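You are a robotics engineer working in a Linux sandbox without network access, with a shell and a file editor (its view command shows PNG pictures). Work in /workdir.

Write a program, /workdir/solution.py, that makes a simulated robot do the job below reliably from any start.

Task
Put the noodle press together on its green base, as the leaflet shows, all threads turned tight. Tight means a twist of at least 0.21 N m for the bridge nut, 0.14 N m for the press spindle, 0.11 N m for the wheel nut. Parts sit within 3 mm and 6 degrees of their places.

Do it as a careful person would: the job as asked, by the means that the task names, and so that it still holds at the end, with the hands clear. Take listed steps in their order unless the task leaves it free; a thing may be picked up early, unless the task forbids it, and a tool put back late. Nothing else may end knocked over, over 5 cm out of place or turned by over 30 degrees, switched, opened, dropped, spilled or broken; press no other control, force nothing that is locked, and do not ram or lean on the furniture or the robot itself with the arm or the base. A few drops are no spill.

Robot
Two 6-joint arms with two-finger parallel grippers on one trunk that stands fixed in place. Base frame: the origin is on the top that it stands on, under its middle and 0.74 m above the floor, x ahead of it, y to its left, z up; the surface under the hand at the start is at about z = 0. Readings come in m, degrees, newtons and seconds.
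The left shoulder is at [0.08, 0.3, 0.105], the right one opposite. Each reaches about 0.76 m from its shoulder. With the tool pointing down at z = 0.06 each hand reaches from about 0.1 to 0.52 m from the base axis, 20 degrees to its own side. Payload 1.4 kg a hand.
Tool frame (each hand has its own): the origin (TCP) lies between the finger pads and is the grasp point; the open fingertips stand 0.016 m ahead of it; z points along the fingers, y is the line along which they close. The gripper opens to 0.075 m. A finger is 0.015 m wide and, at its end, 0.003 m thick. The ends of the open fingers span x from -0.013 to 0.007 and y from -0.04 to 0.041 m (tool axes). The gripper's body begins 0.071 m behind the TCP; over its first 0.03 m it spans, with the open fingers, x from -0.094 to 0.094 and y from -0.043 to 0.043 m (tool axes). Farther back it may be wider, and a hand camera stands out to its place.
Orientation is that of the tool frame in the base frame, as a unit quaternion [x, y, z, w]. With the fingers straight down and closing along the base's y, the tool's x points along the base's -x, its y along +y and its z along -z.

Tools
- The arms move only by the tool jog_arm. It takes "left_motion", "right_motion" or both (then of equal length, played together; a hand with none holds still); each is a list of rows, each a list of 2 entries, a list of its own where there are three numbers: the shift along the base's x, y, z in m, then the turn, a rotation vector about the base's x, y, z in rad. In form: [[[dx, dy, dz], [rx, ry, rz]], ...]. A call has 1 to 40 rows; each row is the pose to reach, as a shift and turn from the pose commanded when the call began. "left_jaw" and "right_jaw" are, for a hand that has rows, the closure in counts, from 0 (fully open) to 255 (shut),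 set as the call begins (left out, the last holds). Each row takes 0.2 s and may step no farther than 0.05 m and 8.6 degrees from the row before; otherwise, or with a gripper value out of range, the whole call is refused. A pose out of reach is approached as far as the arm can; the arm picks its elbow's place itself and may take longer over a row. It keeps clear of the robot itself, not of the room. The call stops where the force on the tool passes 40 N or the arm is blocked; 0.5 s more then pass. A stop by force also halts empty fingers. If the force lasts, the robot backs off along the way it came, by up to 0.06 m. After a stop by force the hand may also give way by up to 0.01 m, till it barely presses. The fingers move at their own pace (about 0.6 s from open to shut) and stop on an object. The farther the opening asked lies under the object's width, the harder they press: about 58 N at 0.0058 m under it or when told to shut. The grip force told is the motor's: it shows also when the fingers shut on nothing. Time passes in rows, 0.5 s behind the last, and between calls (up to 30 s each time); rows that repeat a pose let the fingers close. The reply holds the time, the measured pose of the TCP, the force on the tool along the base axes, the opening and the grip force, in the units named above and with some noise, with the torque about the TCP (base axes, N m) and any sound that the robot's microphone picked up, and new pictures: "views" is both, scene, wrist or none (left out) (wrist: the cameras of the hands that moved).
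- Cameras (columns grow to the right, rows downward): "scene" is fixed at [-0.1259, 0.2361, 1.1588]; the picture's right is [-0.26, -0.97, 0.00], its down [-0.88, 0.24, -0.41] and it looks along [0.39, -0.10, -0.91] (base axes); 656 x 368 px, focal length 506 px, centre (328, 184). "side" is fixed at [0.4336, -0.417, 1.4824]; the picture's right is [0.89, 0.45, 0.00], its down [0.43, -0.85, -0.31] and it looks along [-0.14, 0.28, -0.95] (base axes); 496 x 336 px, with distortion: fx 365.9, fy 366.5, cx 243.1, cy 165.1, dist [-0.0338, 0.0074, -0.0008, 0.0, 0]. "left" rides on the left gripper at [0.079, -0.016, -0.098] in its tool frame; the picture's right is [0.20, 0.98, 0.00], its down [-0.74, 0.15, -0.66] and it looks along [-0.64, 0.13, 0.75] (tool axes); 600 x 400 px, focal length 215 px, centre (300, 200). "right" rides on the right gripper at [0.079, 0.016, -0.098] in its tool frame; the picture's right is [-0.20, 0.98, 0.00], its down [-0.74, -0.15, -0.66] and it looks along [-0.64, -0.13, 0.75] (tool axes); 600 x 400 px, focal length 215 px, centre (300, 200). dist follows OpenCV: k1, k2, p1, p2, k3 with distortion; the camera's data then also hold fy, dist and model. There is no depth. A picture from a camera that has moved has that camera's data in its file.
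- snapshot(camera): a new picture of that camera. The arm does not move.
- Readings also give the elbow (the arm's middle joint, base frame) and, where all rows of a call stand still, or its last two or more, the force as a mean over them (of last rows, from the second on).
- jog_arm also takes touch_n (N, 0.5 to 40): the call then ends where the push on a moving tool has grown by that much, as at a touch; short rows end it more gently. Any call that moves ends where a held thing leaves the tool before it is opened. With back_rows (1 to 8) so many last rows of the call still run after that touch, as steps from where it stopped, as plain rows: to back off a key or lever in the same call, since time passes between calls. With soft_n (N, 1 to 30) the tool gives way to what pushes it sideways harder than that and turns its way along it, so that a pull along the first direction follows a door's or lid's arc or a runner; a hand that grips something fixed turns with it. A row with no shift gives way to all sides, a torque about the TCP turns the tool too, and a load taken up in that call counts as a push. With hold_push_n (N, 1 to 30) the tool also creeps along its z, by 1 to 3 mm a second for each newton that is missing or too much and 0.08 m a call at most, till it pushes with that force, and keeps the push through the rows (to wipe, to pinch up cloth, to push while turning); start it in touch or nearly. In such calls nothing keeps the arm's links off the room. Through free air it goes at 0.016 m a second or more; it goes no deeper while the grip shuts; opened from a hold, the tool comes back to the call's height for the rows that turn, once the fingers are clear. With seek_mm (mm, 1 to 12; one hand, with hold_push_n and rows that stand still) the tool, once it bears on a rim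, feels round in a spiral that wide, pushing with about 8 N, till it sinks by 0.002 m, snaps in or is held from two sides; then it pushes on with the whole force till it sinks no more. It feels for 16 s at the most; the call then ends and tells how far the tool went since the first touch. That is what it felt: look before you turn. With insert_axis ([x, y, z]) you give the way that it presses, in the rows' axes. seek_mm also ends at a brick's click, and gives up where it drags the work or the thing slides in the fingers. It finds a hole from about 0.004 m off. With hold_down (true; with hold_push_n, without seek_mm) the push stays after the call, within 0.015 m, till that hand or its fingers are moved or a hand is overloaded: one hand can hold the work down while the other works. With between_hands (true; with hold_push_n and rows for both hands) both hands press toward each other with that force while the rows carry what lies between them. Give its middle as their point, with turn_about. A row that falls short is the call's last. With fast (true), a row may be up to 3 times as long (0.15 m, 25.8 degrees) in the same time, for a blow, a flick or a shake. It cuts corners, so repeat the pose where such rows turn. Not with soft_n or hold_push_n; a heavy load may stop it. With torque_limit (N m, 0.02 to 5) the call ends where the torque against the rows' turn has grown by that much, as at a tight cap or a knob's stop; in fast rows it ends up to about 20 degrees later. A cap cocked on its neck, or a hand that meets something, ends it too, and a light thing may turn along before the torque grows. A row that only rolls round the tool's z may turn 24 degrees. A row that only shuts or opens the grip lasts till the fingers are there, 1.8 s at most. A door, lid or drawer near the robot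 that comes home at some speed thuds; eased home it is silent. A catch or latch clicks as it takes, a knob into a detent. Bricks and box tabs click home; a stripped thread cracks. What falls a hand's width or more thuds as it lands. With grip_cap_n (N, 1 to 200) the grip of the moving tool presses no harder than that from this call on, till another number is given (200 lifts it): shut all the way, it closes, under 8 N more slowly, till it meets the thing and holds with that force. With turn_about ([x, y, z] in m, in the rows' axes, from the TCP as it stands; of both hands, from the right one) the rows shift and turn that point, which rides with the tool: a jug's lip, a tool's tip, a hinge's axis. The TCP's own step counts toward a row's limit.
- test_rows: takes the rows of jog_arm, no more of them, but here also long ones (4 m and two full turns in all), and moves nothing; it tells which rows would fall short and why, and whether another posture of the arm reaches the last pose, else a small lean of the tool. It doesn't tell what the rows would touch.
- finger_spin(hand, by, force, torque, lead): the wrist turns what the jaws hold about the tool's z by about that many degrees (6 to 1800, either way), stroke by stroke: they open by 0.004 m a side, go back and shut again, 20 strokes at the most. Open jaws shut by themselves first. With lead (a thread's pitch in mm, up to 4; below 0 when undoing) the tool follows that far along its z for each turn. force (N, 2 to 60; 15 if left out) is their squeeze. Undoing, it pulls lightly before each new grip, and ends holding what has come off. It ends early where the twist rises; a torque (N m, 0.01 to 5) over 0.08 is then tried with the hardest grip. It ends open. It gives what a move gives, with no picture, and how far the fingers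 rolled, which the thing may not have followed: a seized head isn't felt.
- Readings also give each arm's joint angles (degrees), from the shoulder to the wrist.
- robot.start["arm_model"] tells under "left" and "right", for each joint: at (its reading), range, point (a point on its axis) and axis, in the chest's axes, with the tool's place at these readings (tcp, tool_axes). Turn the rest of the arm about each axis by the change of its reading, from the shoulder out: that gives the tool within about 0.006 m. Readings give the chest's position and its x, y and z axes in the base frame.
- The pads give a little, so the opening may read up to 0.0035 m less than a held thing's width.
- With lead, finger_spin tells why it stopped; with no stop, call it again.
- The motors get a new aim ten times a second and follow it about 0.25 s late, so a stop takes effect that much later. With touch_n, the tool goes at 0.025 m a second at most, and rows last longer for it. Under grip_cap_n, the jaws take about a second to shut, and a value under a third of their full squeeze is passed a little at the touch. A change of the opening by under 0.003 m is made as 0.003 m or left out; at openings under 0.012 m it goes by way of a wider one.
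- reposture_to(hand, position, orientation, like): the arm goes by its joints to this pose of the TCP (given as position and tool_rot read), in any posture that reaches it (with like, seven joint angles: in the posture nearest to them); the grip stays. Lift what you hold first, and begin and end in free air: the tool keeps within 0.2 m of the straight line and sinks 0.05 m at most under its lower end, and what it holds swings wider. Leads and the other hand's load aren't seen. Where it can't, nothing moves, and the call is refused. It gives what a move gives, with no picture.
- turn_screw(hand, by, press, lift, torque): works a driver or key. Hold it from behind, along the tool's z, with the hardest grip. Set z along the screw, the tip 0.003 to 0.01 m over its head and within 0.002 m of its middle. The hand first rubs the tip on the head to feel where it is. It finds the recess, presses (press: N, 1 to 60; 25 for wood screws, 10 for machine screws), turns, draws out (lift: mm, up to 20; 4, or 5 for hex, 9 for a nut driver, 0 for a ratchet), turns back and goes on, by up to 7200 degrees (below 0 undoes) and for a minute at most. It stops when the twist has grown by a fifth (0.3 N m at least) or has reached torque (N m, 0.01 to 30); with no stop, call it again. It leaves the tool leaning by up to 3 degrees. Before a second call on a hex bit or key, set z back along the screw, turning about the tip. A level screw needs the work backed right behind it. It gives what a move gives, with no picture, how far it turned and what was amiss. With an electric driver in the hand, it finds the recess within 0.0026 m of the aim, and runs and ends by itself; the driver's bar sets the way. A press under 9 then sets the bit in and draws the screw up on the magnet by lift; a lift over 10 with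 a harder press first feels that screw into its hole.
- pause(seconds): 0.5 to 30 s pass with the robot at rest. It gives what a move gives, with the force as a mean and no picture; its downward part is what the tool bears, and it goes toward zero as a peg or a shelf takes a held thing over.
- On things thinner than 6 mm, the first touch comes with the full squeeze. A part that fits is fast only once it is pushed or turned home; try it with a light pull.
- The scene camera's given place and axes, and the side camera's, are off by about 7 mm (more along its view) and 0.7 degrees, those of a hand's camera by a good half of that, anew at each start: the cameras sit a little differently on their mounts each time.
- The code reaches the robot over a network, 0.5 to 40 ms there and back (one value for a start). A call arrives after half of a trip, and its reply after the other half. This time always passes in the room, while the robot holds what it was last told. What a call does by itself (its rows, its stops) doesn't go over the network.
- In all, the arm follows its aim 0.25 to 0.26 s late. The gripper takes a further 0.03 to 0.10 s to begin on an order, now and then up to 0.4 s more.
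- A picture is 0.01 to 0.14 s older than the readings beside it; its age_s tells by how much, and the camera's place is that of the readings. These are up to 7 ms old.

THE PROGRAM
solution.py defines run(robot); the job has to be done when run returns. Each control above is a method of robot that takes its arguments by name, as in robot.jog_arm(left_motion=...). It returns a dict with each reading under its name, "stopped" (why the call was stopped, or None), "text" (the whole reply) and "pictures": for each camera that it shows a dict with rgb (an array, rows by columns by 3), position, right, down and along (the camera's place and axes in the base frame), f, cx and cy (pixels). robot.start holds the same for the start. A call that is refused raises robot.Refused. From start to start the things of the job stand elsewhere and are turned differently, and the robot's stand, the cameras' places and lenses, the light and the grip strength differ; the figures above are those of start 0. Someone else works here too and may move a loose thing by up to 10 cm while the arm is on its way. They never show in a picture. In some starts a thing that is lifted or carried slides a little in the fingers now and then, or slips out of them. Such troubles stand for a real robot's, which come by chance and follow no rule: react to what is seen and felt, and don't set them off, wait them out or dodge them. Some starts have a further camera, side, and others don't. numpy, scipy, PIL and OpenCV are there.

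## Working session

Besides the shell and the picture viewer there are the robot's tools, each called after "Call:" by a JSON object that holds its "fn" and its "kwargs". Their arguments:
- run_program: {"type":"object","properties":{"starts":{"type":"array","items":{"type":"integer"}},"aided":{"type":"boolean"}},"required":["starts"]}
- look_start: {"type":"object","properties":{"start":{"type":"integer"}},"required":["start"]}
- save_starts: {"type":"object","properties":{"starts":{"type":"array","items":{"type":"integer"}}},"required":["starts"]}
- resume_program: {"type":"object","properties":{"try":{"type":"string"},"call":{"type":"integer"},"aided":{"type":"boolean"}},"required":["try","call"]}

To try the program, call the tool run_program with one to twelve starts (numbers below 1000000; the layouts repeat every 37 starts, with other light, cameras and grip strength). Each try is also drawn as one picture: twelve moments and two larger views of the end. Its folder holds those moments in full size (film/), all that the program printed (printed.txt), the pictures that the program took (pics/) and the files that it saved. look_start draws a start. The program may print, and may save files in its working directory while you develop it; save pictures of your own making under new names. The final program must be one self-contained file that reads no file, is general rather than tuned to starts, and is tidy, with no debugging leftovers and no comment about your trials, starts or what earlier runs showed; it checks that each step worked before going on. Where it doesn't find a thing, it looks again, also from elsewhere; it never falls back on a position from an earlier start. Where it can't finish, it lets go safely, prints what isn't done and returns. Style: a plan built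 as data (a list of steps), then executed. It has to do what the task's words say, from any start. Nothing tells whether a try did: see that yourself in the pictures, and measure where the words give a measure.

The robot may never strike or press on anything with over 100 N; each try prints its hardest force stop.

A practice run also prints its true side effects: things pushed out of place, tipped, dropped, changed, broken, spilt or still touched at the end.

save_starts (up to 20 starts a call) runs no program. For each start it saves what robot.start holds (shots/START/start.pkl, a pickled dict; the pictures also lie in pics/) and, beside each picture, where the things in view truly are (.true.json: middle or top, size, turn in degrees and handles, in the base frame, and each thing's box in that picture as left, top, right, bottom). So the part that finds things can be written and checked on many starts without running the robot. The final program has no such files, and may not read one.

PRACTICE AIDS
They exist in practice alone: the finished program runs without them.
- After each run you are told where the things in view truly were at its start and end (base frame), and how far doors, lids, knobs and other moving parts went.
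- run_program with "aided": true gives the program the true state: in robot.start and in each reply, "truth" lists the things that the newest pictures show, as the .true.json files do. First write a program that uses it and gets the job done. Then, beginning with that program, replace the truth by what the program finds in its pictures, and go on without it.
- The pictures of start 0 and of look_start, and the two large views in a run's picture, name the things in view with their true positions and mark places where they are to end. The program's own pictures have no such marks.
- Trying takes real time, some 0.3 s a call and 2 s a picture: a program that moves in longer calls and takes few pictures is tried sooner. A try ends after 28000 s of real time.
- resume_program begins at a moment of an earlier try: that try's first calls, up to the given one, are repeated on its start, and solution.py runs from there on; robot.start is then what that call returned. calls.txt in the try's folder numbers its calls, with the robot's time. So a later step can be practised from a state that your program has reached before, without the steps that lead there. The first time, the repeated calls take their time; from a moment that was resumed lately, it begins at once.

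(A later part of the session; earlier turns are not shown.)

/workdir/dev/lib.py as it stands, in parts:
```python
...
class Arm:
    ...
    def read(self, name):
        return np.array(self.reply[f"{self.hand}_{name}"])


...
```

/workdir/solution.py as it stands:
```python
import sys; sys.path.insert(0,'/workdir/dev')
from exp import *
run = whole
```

Call:
{"fn": "run_program", "kwargs": {"starts": [115,113,121,122,123,124,125,126,127,128], "aided": true}}

```text
start 115: the program ran to its end; ended at 2198 s after 869 calls; force stops 0; side effects: none; picture: runs/047_start115/film.png
truly, at the start (base frame, m): drip pan middle [0.179, -0.045, 0.009], turned -95.0 degrees; noodle sieve middle [0.154, 0.465, 0.013], turned -11.0 degrees; barrel yoke middle [0.395, 0.247, 0.008], turned -17.0 degrees; noodle die middle [0.201, 0.091, 0.007], turned -37.0 degrees; dough barrel middle [0.326, -0.196, 0.03], turned 130.0 degrees; wooden plunger middle [0.249, -0.386, 0.04], turned 163.0 degrees; thrust pad middle [0.236, -0.202, 0.009], turned 137.0 degrees; press bridge middle [0.253, 0.35, 0.012], turned 173.0 degrees; short pillar middle [0.503, -0.171, 0.028], turned 101.0 degrees; tall pillar middle [0.403, -0.092, 0.05], turned -94.0 degrees; short pillar middle [0.413, -0.465, 0.028], turned -79.0 degrees; tall pillar middle [0.49, -0.101, 0.05], turned -122.0 degrees; hand wheel middle [0.48, 0.408, 0.006], turned 100.0 degrees; bridge nut middle [0.304, -0.111, 0.01], turned 82.0 degrees; bridge nut middle [0.54, -0.402, 0.01], turned -176.0 degrees; press spindle middle [0.153, -0.173, 0.013], turned 173.0 degrees
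truly, at the end (base frame, m): drip pan middle [0.36, 0.05, 0.027], turned -57.0 degrees; noodle sieve middle [0.36, 0.051, 0.034], turned -89.0 degrees; barrel yoke middle [0.36, 0.05, 0.081], turned -90.0 degrees; noodle die middle [0.36, 0.05, 0.09], turned 24.0 degrees; dough barrel middle [0.36, 0.051, 0.116], turned 180.0 degrees; wooden plunger middle [0.361, 0.051, 0.126], turned -88.0 degrees; thrust pad middle [0.361, 0.052, 0.167], turned 159.0 degrees; press bridge middle [0.36, 0.05, 0.195], turned 90.0 degrees; short pillar middle [0.36, 0.132, 0.045], turned 122.0 degrees; tall pillar middle [0.36, 0.133, 0.133], turned -104.0 degrees; short pillar middle [0.36, -0.031, 0.045], turned 2.0 degrees; tall pillar middle [0.36, -0.032, 0.133], turned -113.0 degrees; hand wheel middle [0.36, 0.05, 0.231], turned 61.0 degrees; bridge nut middle [0.36, 0.132, 0.207], turned 145.0 degrees; bridge nut middle [0.36, -0.032, 0.207], turned -80.0 degrees; press spindle middle [0.36, 0.05, 0.212], turned -71.0 degrees

start 113: the program ran to its end; ended at 2211 s after 895 calls; force stops 0; side effects: none; picture: runs/047_start113/film.png
truly, at the start (base frame, m): drip pan middle [0.142, 0.469, 0.009], turned -127.0 degrees; noodle sieve middle [0.545, 0.664, 0.013], turned 168.0 degrees; barrel yoke middle [0.395, 0.49, 0.008], turned -61.0 degrees; noodle die middle [0.11, 0.167, 0.007], turned 7.0 degrees; dough barrel middle [0.098, 0.005, 0.03], turned 176.0 degrees; wooden plunger middle [0.464, -0.179, 0.04], turned -6.0 degrees; thrust pad middle [0.426, 0.004, 0.009], turned -48.0 degrees; press bridge middle [0.577, 0.487, 0.012], turned -61.0 degrees; short pillar middle [0.255, 0.373, 0.028], turned -107.0 degrees; tall pillar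 middle [0.375, 0.075, 0.05], turned -127.0 degrees; short pillar middle [0.192, 0.201, 0.028], turned -6.0 degrees; tall pillar middle [0.379, -0.006, 0.05], turned -91.0 degrees; hand wheel middle [0.339, 0.701, 0.006], turned 0.0 degrees; bridge nut middle [0.473, 0.219, 0.01], turned 73.0 degrees; bridge nut middle [0.428, -0.306, 0.01], turned 56.0 degrees; press spindle middle [0.478, 0.121, 0.013], turned 72.0 degrees
truly, at the end (base frame, m): drip pan middle [0.361, 0.25, 0.027], turned -137.0 degrees; noodle sieve middle [0.36, 0.249, 0.034], turned 94.0 degrees; barrel yoke middle [0.36, 0.25, 0.081], turned -90.0 degrees; noodle die middle [0.36, 0.25, 0.09], turned 35.0 degrees; dough barrel middle [0.36, 0.251, 0.116], turned -15.0 degrees; wooden plunger middle [0.361, 0.251, 0.126], turned 31.0 degrees; thrust pad middle [0.36, 0.251, 0.167], turned 33.0 degrees; press bridge middle [0.359, 0.249, 0.195], turned -90.0 degrees; short pillar middle [0.36, 0.333, 0.045], turned -146.0 degrees; tall pillar middle [0.36, 0.332, 0.133], turned -107.0 degrees; short pillar middle [0.359, 0.168, 0.045], turned -25.0 degrees; tall pillar middle [0.359, 0.168, 0.133], turned -70.0 degrees; hand wheel middle [0.359, 0.249, 0.231], turned -48.0 degrees; bridge nut middle [0.36, 0.332, 0.207], turned 57.0 degrees; bridge nut middle [0.359, 0.168, 0.207], turned 138.0 degrees; press spindle middle [0.359, 0.249, 0.212], turned -156.0 degrees

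start 121: the program ran to its end; ended at 2308 s after 943 calls; force stops 0; side effects: none; picture: runs/047_start121/film.png
truly, at the start (base frame, m): drip pan middle [0.199, 0.136, 0.009], turned 21.0 degrees; noodle sieve middle [0.227, 0.311, 0.013], turned 2.0 degrees; barrel yoke middle [0.379, 0.204, 0.008], turned 63.0 degrees; noodle die middle [0.081, -0.157, 0.007], turned -167.0 degrees; dough barrel middle [0.557, -0.403, 0.03], turned 117.0 degrees; wooden plunger middle [0.494, -0.164, 0.04], turned 88.0 degrees; thrust pad middle [0.375, -0.473, 0.009], turned 9.0 degrees; press bridge middle [0.542, 0.339, 0.012], turned 58.0 degrees; short pillar middle [0.23, -0.54, 0.028], turned -17.0 degrees; tall pillar middle [0.433, -0.246, 0.05], turned -79.0 degrees; short pillar middle [0.513, 0.037, 0.028], turned -19.0 degrees; tall pillar middle [0.332, -0.205, 0.05], turned -97.0 degrees; hand wheel middle [0.157, 0.436, 0.006], turned -169.0 degrees; bridge nut middle [0.367, -0.364, 0.01], turned -52.0 degrees; bridge nut middle [0.342, -0.426, 0.01], turned -100.0 degrees; press spindle middle [0.521, -0.084, 0.013], turned -159.0 degrees
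truly, at the end (base frame, m): drip pan middle [0.361, -0.05, 0.027], turned -6.0 degrees; noodle sieve middle [0.362, -0.05, 0.034], turned -6.0 degrees; barrel yoke middle [0.361, -0.051, 0.081], turned 90.0 degrees; noodle die middle [0.361, -0.051, 0.09], turned 142.0 degrees; dough barrel middle [0.361, -0.051, 0.116], turned 127.0 degrees; wooden plunger middle [0.361, -0.05, 0.126], turned 72.0 degrees; thrust pad middle [0.36, -0.05, 0.167], turned 68.0 degrees; press bridge middle [0.36, -0.051, 0.195], turned 90.0 degrees; short pillar middle [0.36, -0.133, 0.045], turned 120.0 degrees; tall pillar middle [0.36, -0.132, 0.133], turned -57.0 degrees; short pillar middle [0.361, 0.031, 0.045], turned -20.0 degrees; tall pillar middle [0.361, 0.033, 0.133], turned -88.0 degrees; hand wheel middle [0.36, -0.051, 0.231], turned 55.0 degrees; bridge nut middle [0.36, 0.032, 0.207], turned 30.0 degrees; bridge nut middle [0.36, -0.132, 0.207], turned -9.0 degrees; press spindle middle [0.36, -0.051, 0.212], turned -57.0 degrees

start 122: the program ran to its end; ended at 2270 s after 943 calls; force stops 0; side effects: none; picture: runs/047_start122/film.png
truly, at the start (base frame, m): drip pan middle [0.259, 0.225, 0.009], turned 31.0 degrees; noodle sieve middle [0.196, 0.056, 0.013], turned 67.0 degrees; barrel yoke middle [0.455, 0.24, 0.008], turned -105.0 degrees; noodle die middle [0.182, -0.225, 0.007], turned 133.0 degrees; dough barrel middle [0.187, -0.121, 0.03], turned 131.0 degrees; wooden plunger middle [0.178, -0.401, 0.04], turned 158.0 degrees; thrust pad middle [0.448, -0.146, 0.009], turned -163.0 degrees; press bridge middle [0.194, 0.498, 0.012], turned 159.0 degrees; short pillar middle [0.495, 0.003, 0.028], turned -146.0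 degrees; tall pillar middle [0.517, -0.111, 0.05], turned -97.0 degrees; short pillar middle [0.239, -0.402, 0.028], turned -121.0 degrees; tall pillar middle [0.4, -0.234, 0.05], turned -98.0 degrees; hand wheel middle [0.369, 0.496, 0.006], turned 36.0 degrees; bridge nut middle [0.353, -0.186, 0.01], turned 68.0 degrees; bridge nut middle [0.296, -0.36, 0.01], turned 123.0 degrees; press spindle middle [0.606, -0.218, 0.013], turned 133.0 degrees
truly, at the end (base frame, m): drip pan middle [0.36, 0.0, 0.027], turned -13.0 degrees; noodle sieve middle [0.36, 0.001, 0.034], turned 81.0 degrees; barrel yoke middle [0.359, 0.001, 0.081], turned -90.0 degrees; noodle die middle [0.36, 0.001, 0.09], turned 153.0 degrees; dough barrel middle [0.361, 0.0, 0.116], turned -161.0 degrees; wooden plunger middle [0.361, 0.0, 0.126], turned -61.0 degrees; thrust pad middle [0.361, 0.0, 0.167], turned -141.0 degrees; press bridge middle [0.36, -0.001, 0.195], turned 89.0 degrees; short pillar middle [0.361, 0.082, 0.045], turned -88.0 degrees; tall pillar middle [0.361, 0.082, 0.133], turned -80.0 degrees; tall pillar middle [0.361, -0.082, 0.133], turned -78.0 degrees; hand wheel middle [0.36, -0.001, 0.231], turned -32.0 degrees; bridge nut middle [0.36, 0.082, 0.207], turned 99.0 degrees; bridge nut middle [0.36, -0.082, 0.207], turned -137.0 degrees; press spindle middle [0.36, -0.001, 0.212], turned -39.0 degrees; wheel nut middle [0.36, -0.001, 0.245], turned -85.0 degrees

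start 123: the program ran to its end; ended at 2273 s after 939 calls; force stops 0; side effects: none; picture: runs/047_start123/film.png
truly, at the start (base frame, m): drip pan middle [0.167, 0.419, 0.009], turned 119.0 degrees; noodle sieve middle [0.097, 0.576, 0.013], turned -24.0 degrees; barrel yoke middle [0.394, 0.511, 0.008], turned -101.0 degrees; noodle die middle [0.442, -0.259, 0.007], turned 105.0 degrees; dough barrel middle [0.203, 0.295, 0.03], turned 118.0 degrees; wooden plunger middle [0.591, -0.062, 0.04], turned 40.0 degrees; thrust pad middle [0.236, 0.211, 0.009], turned 113.0 degrees; press bridge middle [0.594, 0.56, 0.012], turned -166.0 degrees; short pillar middle [0.471, 0.248, 0.028], turned 108.0 degrees; tall pillar middle [0.437, 0.069, 0.05], turned -94.0 degrees; short pillar middle [0.39, -0.041, 0.028], turned 97.0 degrees; tall pillar middle [0.393, 0.062, 0.05], turned -78.0 degrees; hand wheel middle [0.432, 0.707, 0.006], turned -152.0 degrees; bridge nut middle [0.285, -0.027, 0.01], turned 67.0 degrees; bridge nut middle [0.175, 0.05, 0.01], turned 154.0 degrees; press spindle middle [0.262, -0.209, 0.013], turned -86.0 degrees
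truly, at the end (base frame, m): drip pan middle [0.36, 0.251, 0.027], turned 117.0 degrees; noodle sieve middle [0.36, 0.25, 0.034], turned -141.0 degrees; barrel yoke middle [0.361, 0.25, 0.081], turned 90.0 degrees; noodle die middle [0.361, 0.25, 0.09], turned 163.0 degrees; dough barrel middle [0.361, 0.251, 0.116], turned 78.0 degrees; wooden plunger middle [0.362, 0.251, 0.126], turned 70.0 degrees; thrust pad middle [0.361, 0.251, 0.167], turned 163.0 degrees; press bridge middle [0.36, 0.249, 0.195], turned 89.0 degrees; short pillar middle [0.361, 0.332, 0.045], turned 68.0 degrees; tall pillar middle [0.36, 0.167, 0.133], turned -104.0 degrees; short pillar middle [0.36, 0.168, 0.045], turned 120.0 degrees; tall pillar middle [0.361, 0.332, 0.133], turned -67.0 degrees; hand wheel middle [0.36, 0.249, 0.231], turned -145.0 degrees; bridge nut middle [0.36, 0.168, 0.207], turned 130.0 degrees; bridge nut middle [0.36, 0.332, 0.207], turned -67.0 degrees; press spindle middle [0.36, 0.249, 0.212], turned -79.0 degrees

start 124: the program ran to its end; ended at 2351 s after 986 calls; force stops 0; side effects: none; picture: runs/047_start124/film.png
truly, at the start (base frame, m): drip pan middle [0.181, 0.128, 0.009], turned -157.0 degrees; noodle sieve middle [0.265, 0.302, 0.013], turned 124.0 degrees; barrel yoke middle [0.427, 0.214, 0.008], turned -60.0 degrees; noodle die middle [0.371, -0.409, 0.007], turned -124.0 degrees; dough barrel middle [0.228, -0.107, 0.03], turned -4.0 degrees; wooden plunger middle [0.405, -0.502, 0.04], turned 35.0 degrees; thrust pad middle [0.135, -0.201, 0.009], turned -75.0 degrees; press bridge middle [0.543, 0.305, 0.012], turned 86.0 degrees; short pillar middle [0.249, -0.027, 0.028], turned -105.0 degrees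; tall pillar middle [0.397, -0.27, 0.05], turned -104.0 degrees; short pillar middle [0.483, -0.011, 0.028], turned -167.0 degrees; tall pillar middle [0.356, -0.217, 0.05], turned -57.0 degrees; hand wheel middle [0.295, 0.465, 0.006], turned -174.0 degrees; bridge nut middle [0.279, -0.494, 0.01], turned -143.0 degrees; bridge nut middle [0.29, -0.43, 0.01], turned 81.0 degrees; press spindle middle [0.267, -0.275, 0.013], turned -37.0 degrees
truly, at the end (base frame, m): drip pan middle [0.36, -0.05, 0.027], turned 176.0 degrees; noodle sieve middle [0.36, -0.05, 0.034], turned 106.0 degrees; barrel yoke middle [0.36, -0.049, 0.081], turned -90.0 degrees; noodle die middle [0.36, -0.05, 0.09], turned -33.0 degrees; dough barrel middle [0.36, -0.05, 0.116], turned -5.0 degrees; wooden plunger middle [0.36, -0.05, 0.126], turned 95.0 degrees; thrust pad middle [0.361, -0.05, 0.167], turned -4.0 degrees; press bridge middle [0.36, -0.051, 0.195], turned 90.0 degrees; short pillar middle [0.36, 0.033, 0.045], turned -116.0 degrees; tall pillar middle [0.36, -0.131, 0.133], turned -72.0 degrees; short pillar middle [0.359, -0.132, 0.045], turned -168.0 degrees; tall pillar middle [0.36, 0.033, 0.133], turned -26.0 degrees; hand wheel middle [0.36, -0.051, 0.231], turned 108.0 degrees; bridge nut middle [0.36, -0.132, 0.207], turned -37.0 degrees; bridge nut middle [0.36, 0.032, 0.207], turned -167.0 degrees; press spindle middle [0.36, -0.051, 0.212], turned -82.0 degrees

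start 125: the program ran to its end; ended at 2253 s after 924 calls; force stops 0; side effects: none; picture: runs/047_start125/film.png
truly, at the start (base frame, m): drip pan middle [0.193, -0.058, 0.009], turned 24.0 degrees; noodle sieve middle [0.169, 0.143, 0.013], turned 39.0 degrees; barrel yoke middle [0.205, 0.334, 0.008], turned 78.0 degrees; noodle die middle [0.281, -0.199, 0.007], turned 29.0 degrees; dough barrel middle [0.508, -0.091, 0.03], turned -99.0 degrees; wooden plunger middle [0.211, -0.293, 0.04], turned 11.0 degrees; thrust pad middle [0.501, -0.256, 0.009], turned -124.0 degrees; press bridge middle [0.504, 0.121, 0.012], turned -89.0 degrees; short pillar middle [0.419, -0.417, 0.028], turned 135.0 degrees; tall pillar middle [0.394, -0.18, 0.05], turned -62.0 degrees; short pillar middle [0.511, -0.417, 0.028], turned 106.0 degrees; tall pillar middle [0.437, -0.259, 0.05], turned -53.0 degrees; hand wheel middle [0.378, 0.402, 0.006], turned 126.0 degrees; bridge nut middle [0.34, -0.377, 0.01], turned 41.0 degrees; bridge nut middle [0.505, -0.185, 0.01], turned -34.0 degrees; press spindle middle [0.591, -0.359, 0.013], turned -131.0 degrees
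truly, at the end (base frame, m): drip pan middle [0.361, 0.0, 0.027], turned 2.0 degrees; noodle sieve middle [0.361, 0.001, 0.034], turned 9.0 degrees; barrel yoke middle [0.36, 0.001, 0.081], turned 90.0 degrees; noodle die middle [0.36, 0.001, 0.09], turned 79.0 degrees; dough barrel middle [0.359, 0.0, 0.116], turned 180.0 degrees; wooden plunger middle [0.36, 0.0, 0.126], turned 96.0 degrees; thrust pad middle [0.359, -0.001, 0.167], turned -175.0 degrees; press bridge middle [0.36, 0.001, 0.195], turned -90.0 degrees; short pillar middle [0.36, 0.082, 0.045], turned -144.0 degrees; tall pillar middle [0.36, 0.083, 0.133], turned -41.0 degrees; short pillar middle [0.36, -0.082, 0.045], turned 166.0 degrees; tall pillar middle [0.36, -0.082, 0.133], turned -13.0 degrees; hand wheel middle [0.36, 0.001, 0.231], turned 76.0 degrees; bridge nut middle [0.36, -0.082, 0.207], turned 143.0 degrees; bridge nut middle [0.36, 0.082, 0.207], turned 38.0 degrees; press spindle middle [0.36, 0.001, 0.212], turned -46.0 degrees

start 126: the program ran to its end; ended at 3153 s after 1380 calls; force stops 0; side effects: none; picture: runs/047_start126/film.png
truly, at the start (base frame, m): drip pan middle [0.194, 0.154, 0.009], turned 9.0 degrees; noodle sieve middle [0.275, 0.393, 0.013], turned -61.0 degrees; barrel yoke middle [0.323, 0.212, 0.008], turned -89.0 degrees; noodle die middle [0.256, -0.24, 0.007], turned -140.0 degrees; dough barrel middle [0.188, -0.45, 0.03], turned 57.0 degrees; wooden plunger middle [0.166, -0.08, 0.04], turned 93.0 degrees; thrust pad middle [0.35, -0.488, 0.009], turned 84.0 degrees; press bridge middle [0.512, 0.004, 0.012], turned 79.0 degrees; short pillar middle [0.42, -0.21, 0.028], turned -152.0 degrees; tall pillar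 middle [0.357, -0.21, 0.05], turned -65.0 degrees; short pillar middle [0.455, -0.269, 0.028], turned 43.0 degrees; tall pillar middle [0.402, -0.283, 0.05], turned -80.0 degrees; hand wheel middle [0.441, 0.395, 0.006], turned 9.0 degrees; bridge nut middle [0.387, -0.377, 0.01], turned -91.0 degrees; bridge nut middle [0.401, -0.486, 0.01], turned -158.0 degrees; press spindle middle [0.584, -0.344, 0.013], turned -137.0 degrees
truly, at the end (base frame, m): drip pan middle [0.361, -0.05, 0.027], turned -26.0 degrees; noodle sieve middle [0.36, -0.05, 0.034], turned -127.0 degrees; barrel yoke middle [0.36, -0.05, 0.081], turned -90.0 degrees; noodle die middle [0.361, -0.05, 0.09], turned 169.0 degrees; dough barrel middle [0.36, -0.05, 0.116], turned 79.0 degrees; wooden plunger middle [0.361, -0.05, 0.126], turned 76.0 degrees; press bridge middle [0.359, -0.05, 0.195], turned 90.0 degrees; short pillar middle [0.361, 0.032, 0.045], turned -164.0 degrees; tall pillar middle [0.36, 0.033, 0.133], turned -37.0 degrees; short pillar middle [0.361, -0.132, 0.045], turned -7.0 degrees; tall pillar middle [0.36, -0.132, 0.133], turned -60.0 degrees; hand wheel middle [0.295, 0.08, 0.017], turned -4.0 degrees; bridge nut middle [0.36, 0.032, 0.207], turned 7.0 degrees; bridge nut middle [0.36, -0.132, 0.207], turned -67.0 degrees; press spindle middle [0.359, -0.05, 0.212], turned -77.0 degrees; wheel nut middle [0.534, -0.428, 0.008], turned 39.0 degrees

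start 127: the program ran to its end; ended at 2247 s after 912 calls; force stops 0; side effects: none; picture: runs/047_start127/film.png
truly, at the start (base frame, m): drip pan middle [0.184, 0.071, 0.009], turned -152.0 degrees; noodle sieve middle [0.248, 0.283, 0.013], turned 138.0 degrees; barrel yoke middle [0.381, 0.177, 0.008], turned -85.0 degrees; noodle die middle [0.128, -0.209, 0.007], turned 106.0 degrees; dough barrel middle [0.195, -0.078, 0.03], turned -168.0 degrees; wooden plunger middle [0.374, -0.517, 0.04], turned 90.0 degrees; thrust pad middle [0.372, -0.577, 0.009], turned -144.0 degrees; press bridge middle [0.561, 0.214, 0.012], turned 23.0 degrees; short pillar middle [0.466, 0.111, 0.028], turned 58.0 degrees; tall pillar middle [0.371, -0.27, 0.05], turned -72.0 degrees; short pillar middle [0.275, -0.277, 0.028], turned -51.0 degrees; tall pillar middle [0.354, -0.318, 0.05], turned -105.0 degrees; hand wheel middle [0.397, 0.371, 0.006], turned 37.0 degrees; bridge nut middle [0.5, -0.182, 0.01], turned -117.0 degrees; bridge nut middle [0.225, -0.362, 0.01], turned -89.0 degrees; press spindle middle [0.207, -0.181, 0.013], turned -76.0 degrees
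truly, at the end (base frame, m): drip pan middle [0.359, -0.1, 0.027], turned 165.0 degrees; noodle sieve middle [0.358, -0.1, 0.034], turned 44.0 degrees; barrel yoke middle [0.361, -0.101, 0.081], turned -90.0 degrees; noodle die middle [0.36, -0.101, 0.09], turned 102.0 degrees; dough barrel middle [0.36, -0.1, 0.116], turned 142.0 degrees; wooden plunger middle [0.36, -0.1, 0.126], turned 146.0 degrees; thrust pad middle [0.359, -0.099, 0.167], turned -73.0 degrees; press bridge middle [0.36, -0.1, 0.195], turned -90.0 degrees; short pillar middle [0.361, -0.018, 0.045], turned 18.0 degrees; tall pillar middle [0.36, -0.017, 0.133], turned -12.0 degrees; short pillar middle [0.36, -0.182, 0.045], turned -23.0 degrees; tall pillar middle [0.36, -0.181, 0.133], turned -85.0 degrees; hand wheel middle [0.36, -0.1, 0.231], turned -11.0 degrees; bridge nut middle [0.36, -0.018, 0.207], turned -77.0 degrees; bridge nut middle [0.36, -0.182, 0.207], turned 41.0 degrees; press spindle middle [0.36, -0.1, 0.212], turned -84.0 degrees

start 128: the program ran to its end; ended at 2312 s after 946 calls; force stops 0; side effects: none; picture: runs/047_start128/film.png
truly, at the start (base frame, m): drip pan middle [0.177, 0.097, 0.009], turned -24.0 degrees; noodle sieve middle [0.187, 0.288, 0.013], turned 70.0 degrees; barrel yoke middle [0.348, 0.393, 0.008], turned -83.0 degrees; noodle die middle [0.144, -0.212, 0.007], turned 66.0 degrees; dough barrel middle [0.282, -0.121, 0.03], turned -174.0 degrees; wooden plunger middle [0.126, -0.081, 0.04], turned -162.0 degrees; thrust pad middle [0.374, -0.259, 0.009], turned -143.0 degrees; press bridge middle [0.511, 0.53, 0.012], turned 106.0 degrees; short pillar middle [0.232, -0.211, 0.028], turned -62.0 degrees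; tall pillar middle [0.354, -0.04, 0.05], turned -71.0 degrees; short pillar middle [0.307, -0.342, 0.028], turned 3.0 degrees; tall pillar middle [0.565, 0.009, 0.05], turned -94.0 degrees; hand wheel middle [0.306, 0.639, 0.006], turned -174.0 degrees; bridge nut middle [0.228, -0.032, 0.01], turned 128.0 degrees; bridge nut middle [0.478, 0.15, 0.01], turned 69.0 degrees; press spindle middle [0.482, -0.264, 0.013], turned -11.0 degrees
truly, at the end (base frame, m): drip pan middle [0.361, 0.149, 0.027], turned -64.0 degrees; noodle sieve middle [0.361, 0.149, 0.034], turned 82.0 degrees; barrel yoke middle [0.36, 0.15, 0.081], turned -90.0 degrees; noodle die middle [0.361, 0.151, 0.09], turned -170.0 degrees; dough barrel middle [0.36, 0.15, 0.116], turned -113.0 degrees; wooden plunger middle [0.361, 0.15, 0.126], turned -73.0 degrees; thrust pad middle [0.361, 0.149, 0.167], turned -101.0 degrees; press bridge middle [0.36, 0.149, 0.195], turned 89.0 degrees; short pillar middle [0.359, 0.232, 0.045], turned 8.0 degrees; tall pillar middle [0.36, 0.231, 0.133], turned -44.0 degrees; short pillar middle [0.359, 0.068, 0.045], turned 29.0 degrees; tall pillar middle [0.36, 0.067, 0.133], turned -105.0 degrees; hand wheel middle [0.36, 0.149, 0.231], turned 129.0 degrees; bridge nut middle [0.36, 0.068, 0.207], turned -168.0 degrees; bridge nut middle [0.36, 0.232, 0.207], turned 174.0 degrees; press spindle middle [0.36, 0.149, 0.212], turned -179.0 degrees
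```

```bash
cd /workdir; cp dev/lib.py solution.py; cat > dev/brief.py <<'E'
import sys,glob,re,itertools
for d in sorted(glob.glob('/workdir/runs/%s_start*'%sys.argv[1])):
    try: L=[l.strip()[8:] for l in open(d+'/notes.txt') if l.startswith('TROUBLE')]+['CRASH']*('Traceback' in open(d+'/notes.txt').read())
    except OSError: L=[l.strip() for l in open(d+'/printed.txt') if l.strip()]
    print(d.split('start')[-1],' | '.join(k[:70]+(' x%d'%n if n>1 else '') for k,n in ((k,len(list(g))) for k,g in itertools.groupby(L))))
E
python dev/brief.py 047; grep -A400 "STEP 15" runs/047_start126/notes.txt | grep -v "STATE" | cut -c1-170 | head -90
```

```text
113 dough barrel: the fingers didn't get it
115 
121 short pillar: it can't be set down as it is held
122 drip pan: it isn't where it was
123 noodle die: it isn't where it was | press bridge: the fingers didn't get it | press bridge: the arm was stopped on its way
124 wheel nut: the thread has not caught x3
125 hand wheel: it doesn't go in | hand wheel: it can't be set down as it is held
126 bridge nut: the thread has not caught x2 | hand wheel: it slipped out of the fingers | hand wheel: it is nowhere to be seen | hand wheel: it isn't where it was | hand wheel: it is nowhere to be seen | hand wheel: it isn't where it was x7 | hand wheel: it is nowhere to be seen | hand wheel: it isn't where it was | hand wheel: it is nowhere to be seen | hand wheel: it isn't where it was | hand wheel: it is nowhere to be seen | Stopped: the hand wheel could not be fitted.  Not done: hand wheel, wh
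127 barrel yoke: it isn't where it was
128 noodle die: the fingers didn't get it | tall pillar: it slipped out of the fingers
STEP 15 hand wheel
885 choose left 35 [0.34 0.24]
889 look l sup 0.82 base -1.00 [-0.4  0.9  0.   0.   0.  -1.9] ALT
891 look l sup 0.92 base -1.00 [ 0.1  0.4 -0.1 -0.   0.1  0.6] ALT
897 look l sup 0.99 base -1.00 [-1.3  0.2  1.4 -1.2  0.5 -1. ] 
900 look lr sup 0.95 base 0.41 [-0.1  0.1  0.3  0.  -0.2 -0.1] 
BASE SOUGHT 0.4 [ 0.36  -0.051]
904 look lr sup 0.97 base 0.33 [ 0.1  0.  -0.2  0.2  0.1  0.1] 
BASE SOUGHT 0.1 [ 0.36  -0.051]
915 look lr sup 0.94 base 0.34 [-0.8 -0.3  0.  -0.   0.  -1.7] ALT
916 choose right 42 
920 look r sup 0.80 base -1.00 [ 0.1 -0.6  0.  -0.  -0.   0. ] ALT
922 look r sup 0.88 base -1.00 [ 0.1 -0.1 -0.  -0.  -0.   1.4] ALT
927 look r sup 0.76 base -1.00 [-0.9 -0.2  0.   0.7 -0.6 -0.2] 
928 !! heard: thud | stopped in row 12 (right hand): the held thing left the tool; the commanded pose is now the measured one
TROUBLE hand wheel: it slipped out of the fingers
928 FIND
931 look l sup -1.00 base 0.76 [-0. -0. -0.  0. -0. -0.] 
934 look r sup -1.00 base 0.64 [ 0. -0. -0. -0. -0. -0.] 
969 look rrrrrrllllllss sup -1.00 base 0.85 [-0.   0.  -0.1 -0.   0.   0. ] 
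TROUBLE hand wheel: it is nowhere to be seen
969 FIND
971 look l sup -1.00 base 0.78 [-0.  0.  0.  0. -0. -0.] 
974 look r sup -1.00 base 0.63 [ 0. -0. -0. -0. -0. -0.] 
1009 look rrrrrrllllllss sup -1.00 base 0.85 [-0.  0. -0. -0.  0.  0.] 
1009 FOUND [0.297 0.078 0.006] [ 0. -0.  1.] [([0.295, 0.08, 0.017], 165, [-0.005, 0.038], -4.0)]
1009 choose right 42 
1012 look r sup 0.16 base 0.31 [-0. -0. -0. -0. -0. -0.] 
TROUBLE hand wheel: it isn't where it was
1013 FIND
1016 look l sup -1.00 base 0.72 [-0. -0. -0. -0. -0.  0.] 
1019 look r sup -1.00 base 0.64 [-0.  0.  0.  0.  0.  0.] 
1054 look rrrrrrllllllss sup -1.00 base 0.83 [ 0. -0. -0. -0. -0.  0.] 
TROUBLE hand wheel: it is nowhere to be seen
1054 FIND
1056 look l sup -1.00 base 0.74 [-0. -0.  0.  0.  0.  0.] 
1059 look r sup -1.00 base 0.64 [-0.  0.  0.  0.  0.  0.] 
1094 look rrrrrrllllllss sup -1.00 base 0.84 [ 0. -0. -0. -0. -0. -0.] 
1094 FOUND [0.297 0.078 0.006] [-0. -0.  1.] [([0.295, 0.08, 0.017], 165, [-0.005, 0.038], -4.0)]
1094 choose right 42 
1097 look r sup 0.42 base 0.38 [ -0.1   0.4  -0.    0.    0.  -23.1] ALT
TROUBLE hand wheel: it isn't where it was
1098 choose right 42 
1101 look r sup 0.60 base 0.30 [55.9 -9.8 -0.  -0.  -0.   7.1] ALT
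TROUBLE hand wheel: it isn't where it was
1102 choose left 42 [0.34 0.16]
1106 look l sup -1.00 base 0.55 [-0.4 -0.1 -0.  -0.   0.   0. ] 
1108 look l sup 0.16 base -1.00 [-0. -0. -0. -0.  0.  0.] 
TROUBLE hand wheel: it isn't where it was
1109 FIND
1111 look l sup -1.00 base 0.57 [-0.  0.  0.  0.  0.  0.] 
1114 look r sup -1.00 base 0.76 [-0. -0. -0. -0.  0.  0.] 
1149 look rrrrrrllllllss sup -1.00 base 0.84 [ 0.1  0.1  0.   0.  -0.   0. ] 
1149 FOUND [0.297 0.079 0.006] [-0. -0.  1.] [([0.295, 0.08, 0.017], 165, [-0.005, 0.038], -4.0)]
1149 choose right 42 
1152 look r sup 0.35 base 0.14 [ -0.2   0.4  -0.    0.    0.  -29.5] ALT
TROUBLE hand wheel: it isn't where it was
1153 choose right 42 
1156 look r sup 0.33 base 0.27 [ 0.  -0.  -0.  -0.  -0.  12.3] ALT
TROUBLE hand wheel: it isn't where it was
1157 choose right 42 
1160 look r sup 0.54 base 0.48 [-0.   0.   0.   0.   0.  -1.3] ALT
1162 look r sup 0.39 base 0.33 [  0.2   0.1   0.    0.    0.  -10.9] ALT
TROUBLE hand wheel: it isn't where it was
1163 choose right 42 
1166 look r sup 0.30 base 0.34 [ 0.  -0.  -0.   0.  -0.  11.4] ALT
TROUBLE hand wheel: it isn't where it was
1167 FIND
1170 look l sup -1.00 base 0.74 [-0.  0.  0.  0.  0.  0.] 
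1173 look r sup -1.00 base 0.64 [ 0. -0. -0.  0.  0.  0.] 
1208 look rrrrrrllllllss sup -1.00 base 0.84 [ 0.  0.  0.  0. -0.  0.] 
TROUBLE hand wheel: it is nowhere to be seen
1208 FIND
1210 look l sup -1.00 base 0.72 [-0. -0.  0.  0.  0.  0.] 
1213 look r sup -1.00 base 0.64 [-0. -0. -0.  0.  0.  0.] 
1248 look rrrrrrllllllss sup -1.00 base 0.83 [ 0.  0. -0. -0. -0.  0.] 
1248 FOUND [0.297 0.079 0.006] [-0. -0.  1.] [([0.295, 0.08, 0.017], 165, [-0.005, 0.038], -4.0)]
1248 choose right 42 
1251 look r sup 0.17 base 0.28 [ 0. -0. -0. -0. -0.  0.] 
TROUBLE hand wheel: it isn't where it was
1252 FIND
1255 look l sup -1.00 base 0.73 [ 0. -0. -0. -0. -0.  0.] 
1258 look r sup -1.00 base 0.63 [-0.  0.  0.  0.  0.  0.] 
1293 look rrrrrrllllllss sup -1.00 base 0.84 [ 0.  -0.   0.   0.  -0.   0.1] 
TROUBLE hand wheel: it is nowhere to be seen
1293 FIND
1295 look l sup -1.00 base 0.72 [-0. -0.  0.  0.  0.  0.] 
1298 look r sup -1.00 base 0.64 [ 0.  0. -0. -0. -0.  0.] 
1333 look rrrrrrllllllss sup -1.00 base 0.85 [ 0. -0.  0.  0. -0.  0.] 
1333 FOUND [0.297 0.079 0.006] [-0.  0.  1.] [([0.295, 0.08, 0.017], 165, [-0.005, 0.038], -4.0)]
```

```bash
cd /workdir; ls; ls src dev; wc -l src/*; du -sh runs; ls runs | tail -15; cmp solution.py dev/lib.py && echo same
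```

```text
cache
dev
pics
runs
shots
solution.py
src
src_047
start0
tab.py
v
dev:
__pycache__
brief.py
build.sh
calls.py
col.py
crop.py
devsol.py
dims.py
dims2.py
dims3.py
dims4.py
dims5.py
drift.py
e1.py
ed.py
ex.py
exp.py
fallen.py
fing.pkl
fing0.py
fing1.py
goal.py
harness.py
kin.py
kin0.py
lag.py
layouts.py
layouts2.py
lib.py
lint.py
lk.py
mont.py
ov0.py
pics.py
plans.py
poses.pkl
refind.py
sum.sh
survey_opt.py
surveys.py
t1.py
t10.py
t11.py
t12.py
t13.py
t14.py
t15.py
t2.py
t20.py
t21.py
t22.py
t23.py
t24.py
t25.py
t26.py
t3.py
t30.py
t31.py
t32.py
t4.py
t5.py
t6.py
t7.py
t8.py
t9.py
tv.py
twist.py
util.py
wall.py
why.py
ws.py
zoom.py
zoom2.py

src:
00_head.py
10_geom.py
20_shapes.py
30_vision.py
40_find.py
50_motion.py
60_plan.py
65_berth.py
70_job.py
    23 src/00_head.py
   154 src/10_geom.py
   224 src/20_shapes.py
   530 src/30_vision.py
   417 src/40_find.py
   285 src/50_motion.py
   358 src/60_plan.py
   185 src/65_berth.py
   507 src/70_job.py
  2683 total
6.8G	runs
043_start120
044_start120
045_start120
046_start108
046_start120
047_start113
047_start115
047_start121
047_start122
047_start123
047_start124
047_start125
047_start126
047_start127
047_start128
same
```

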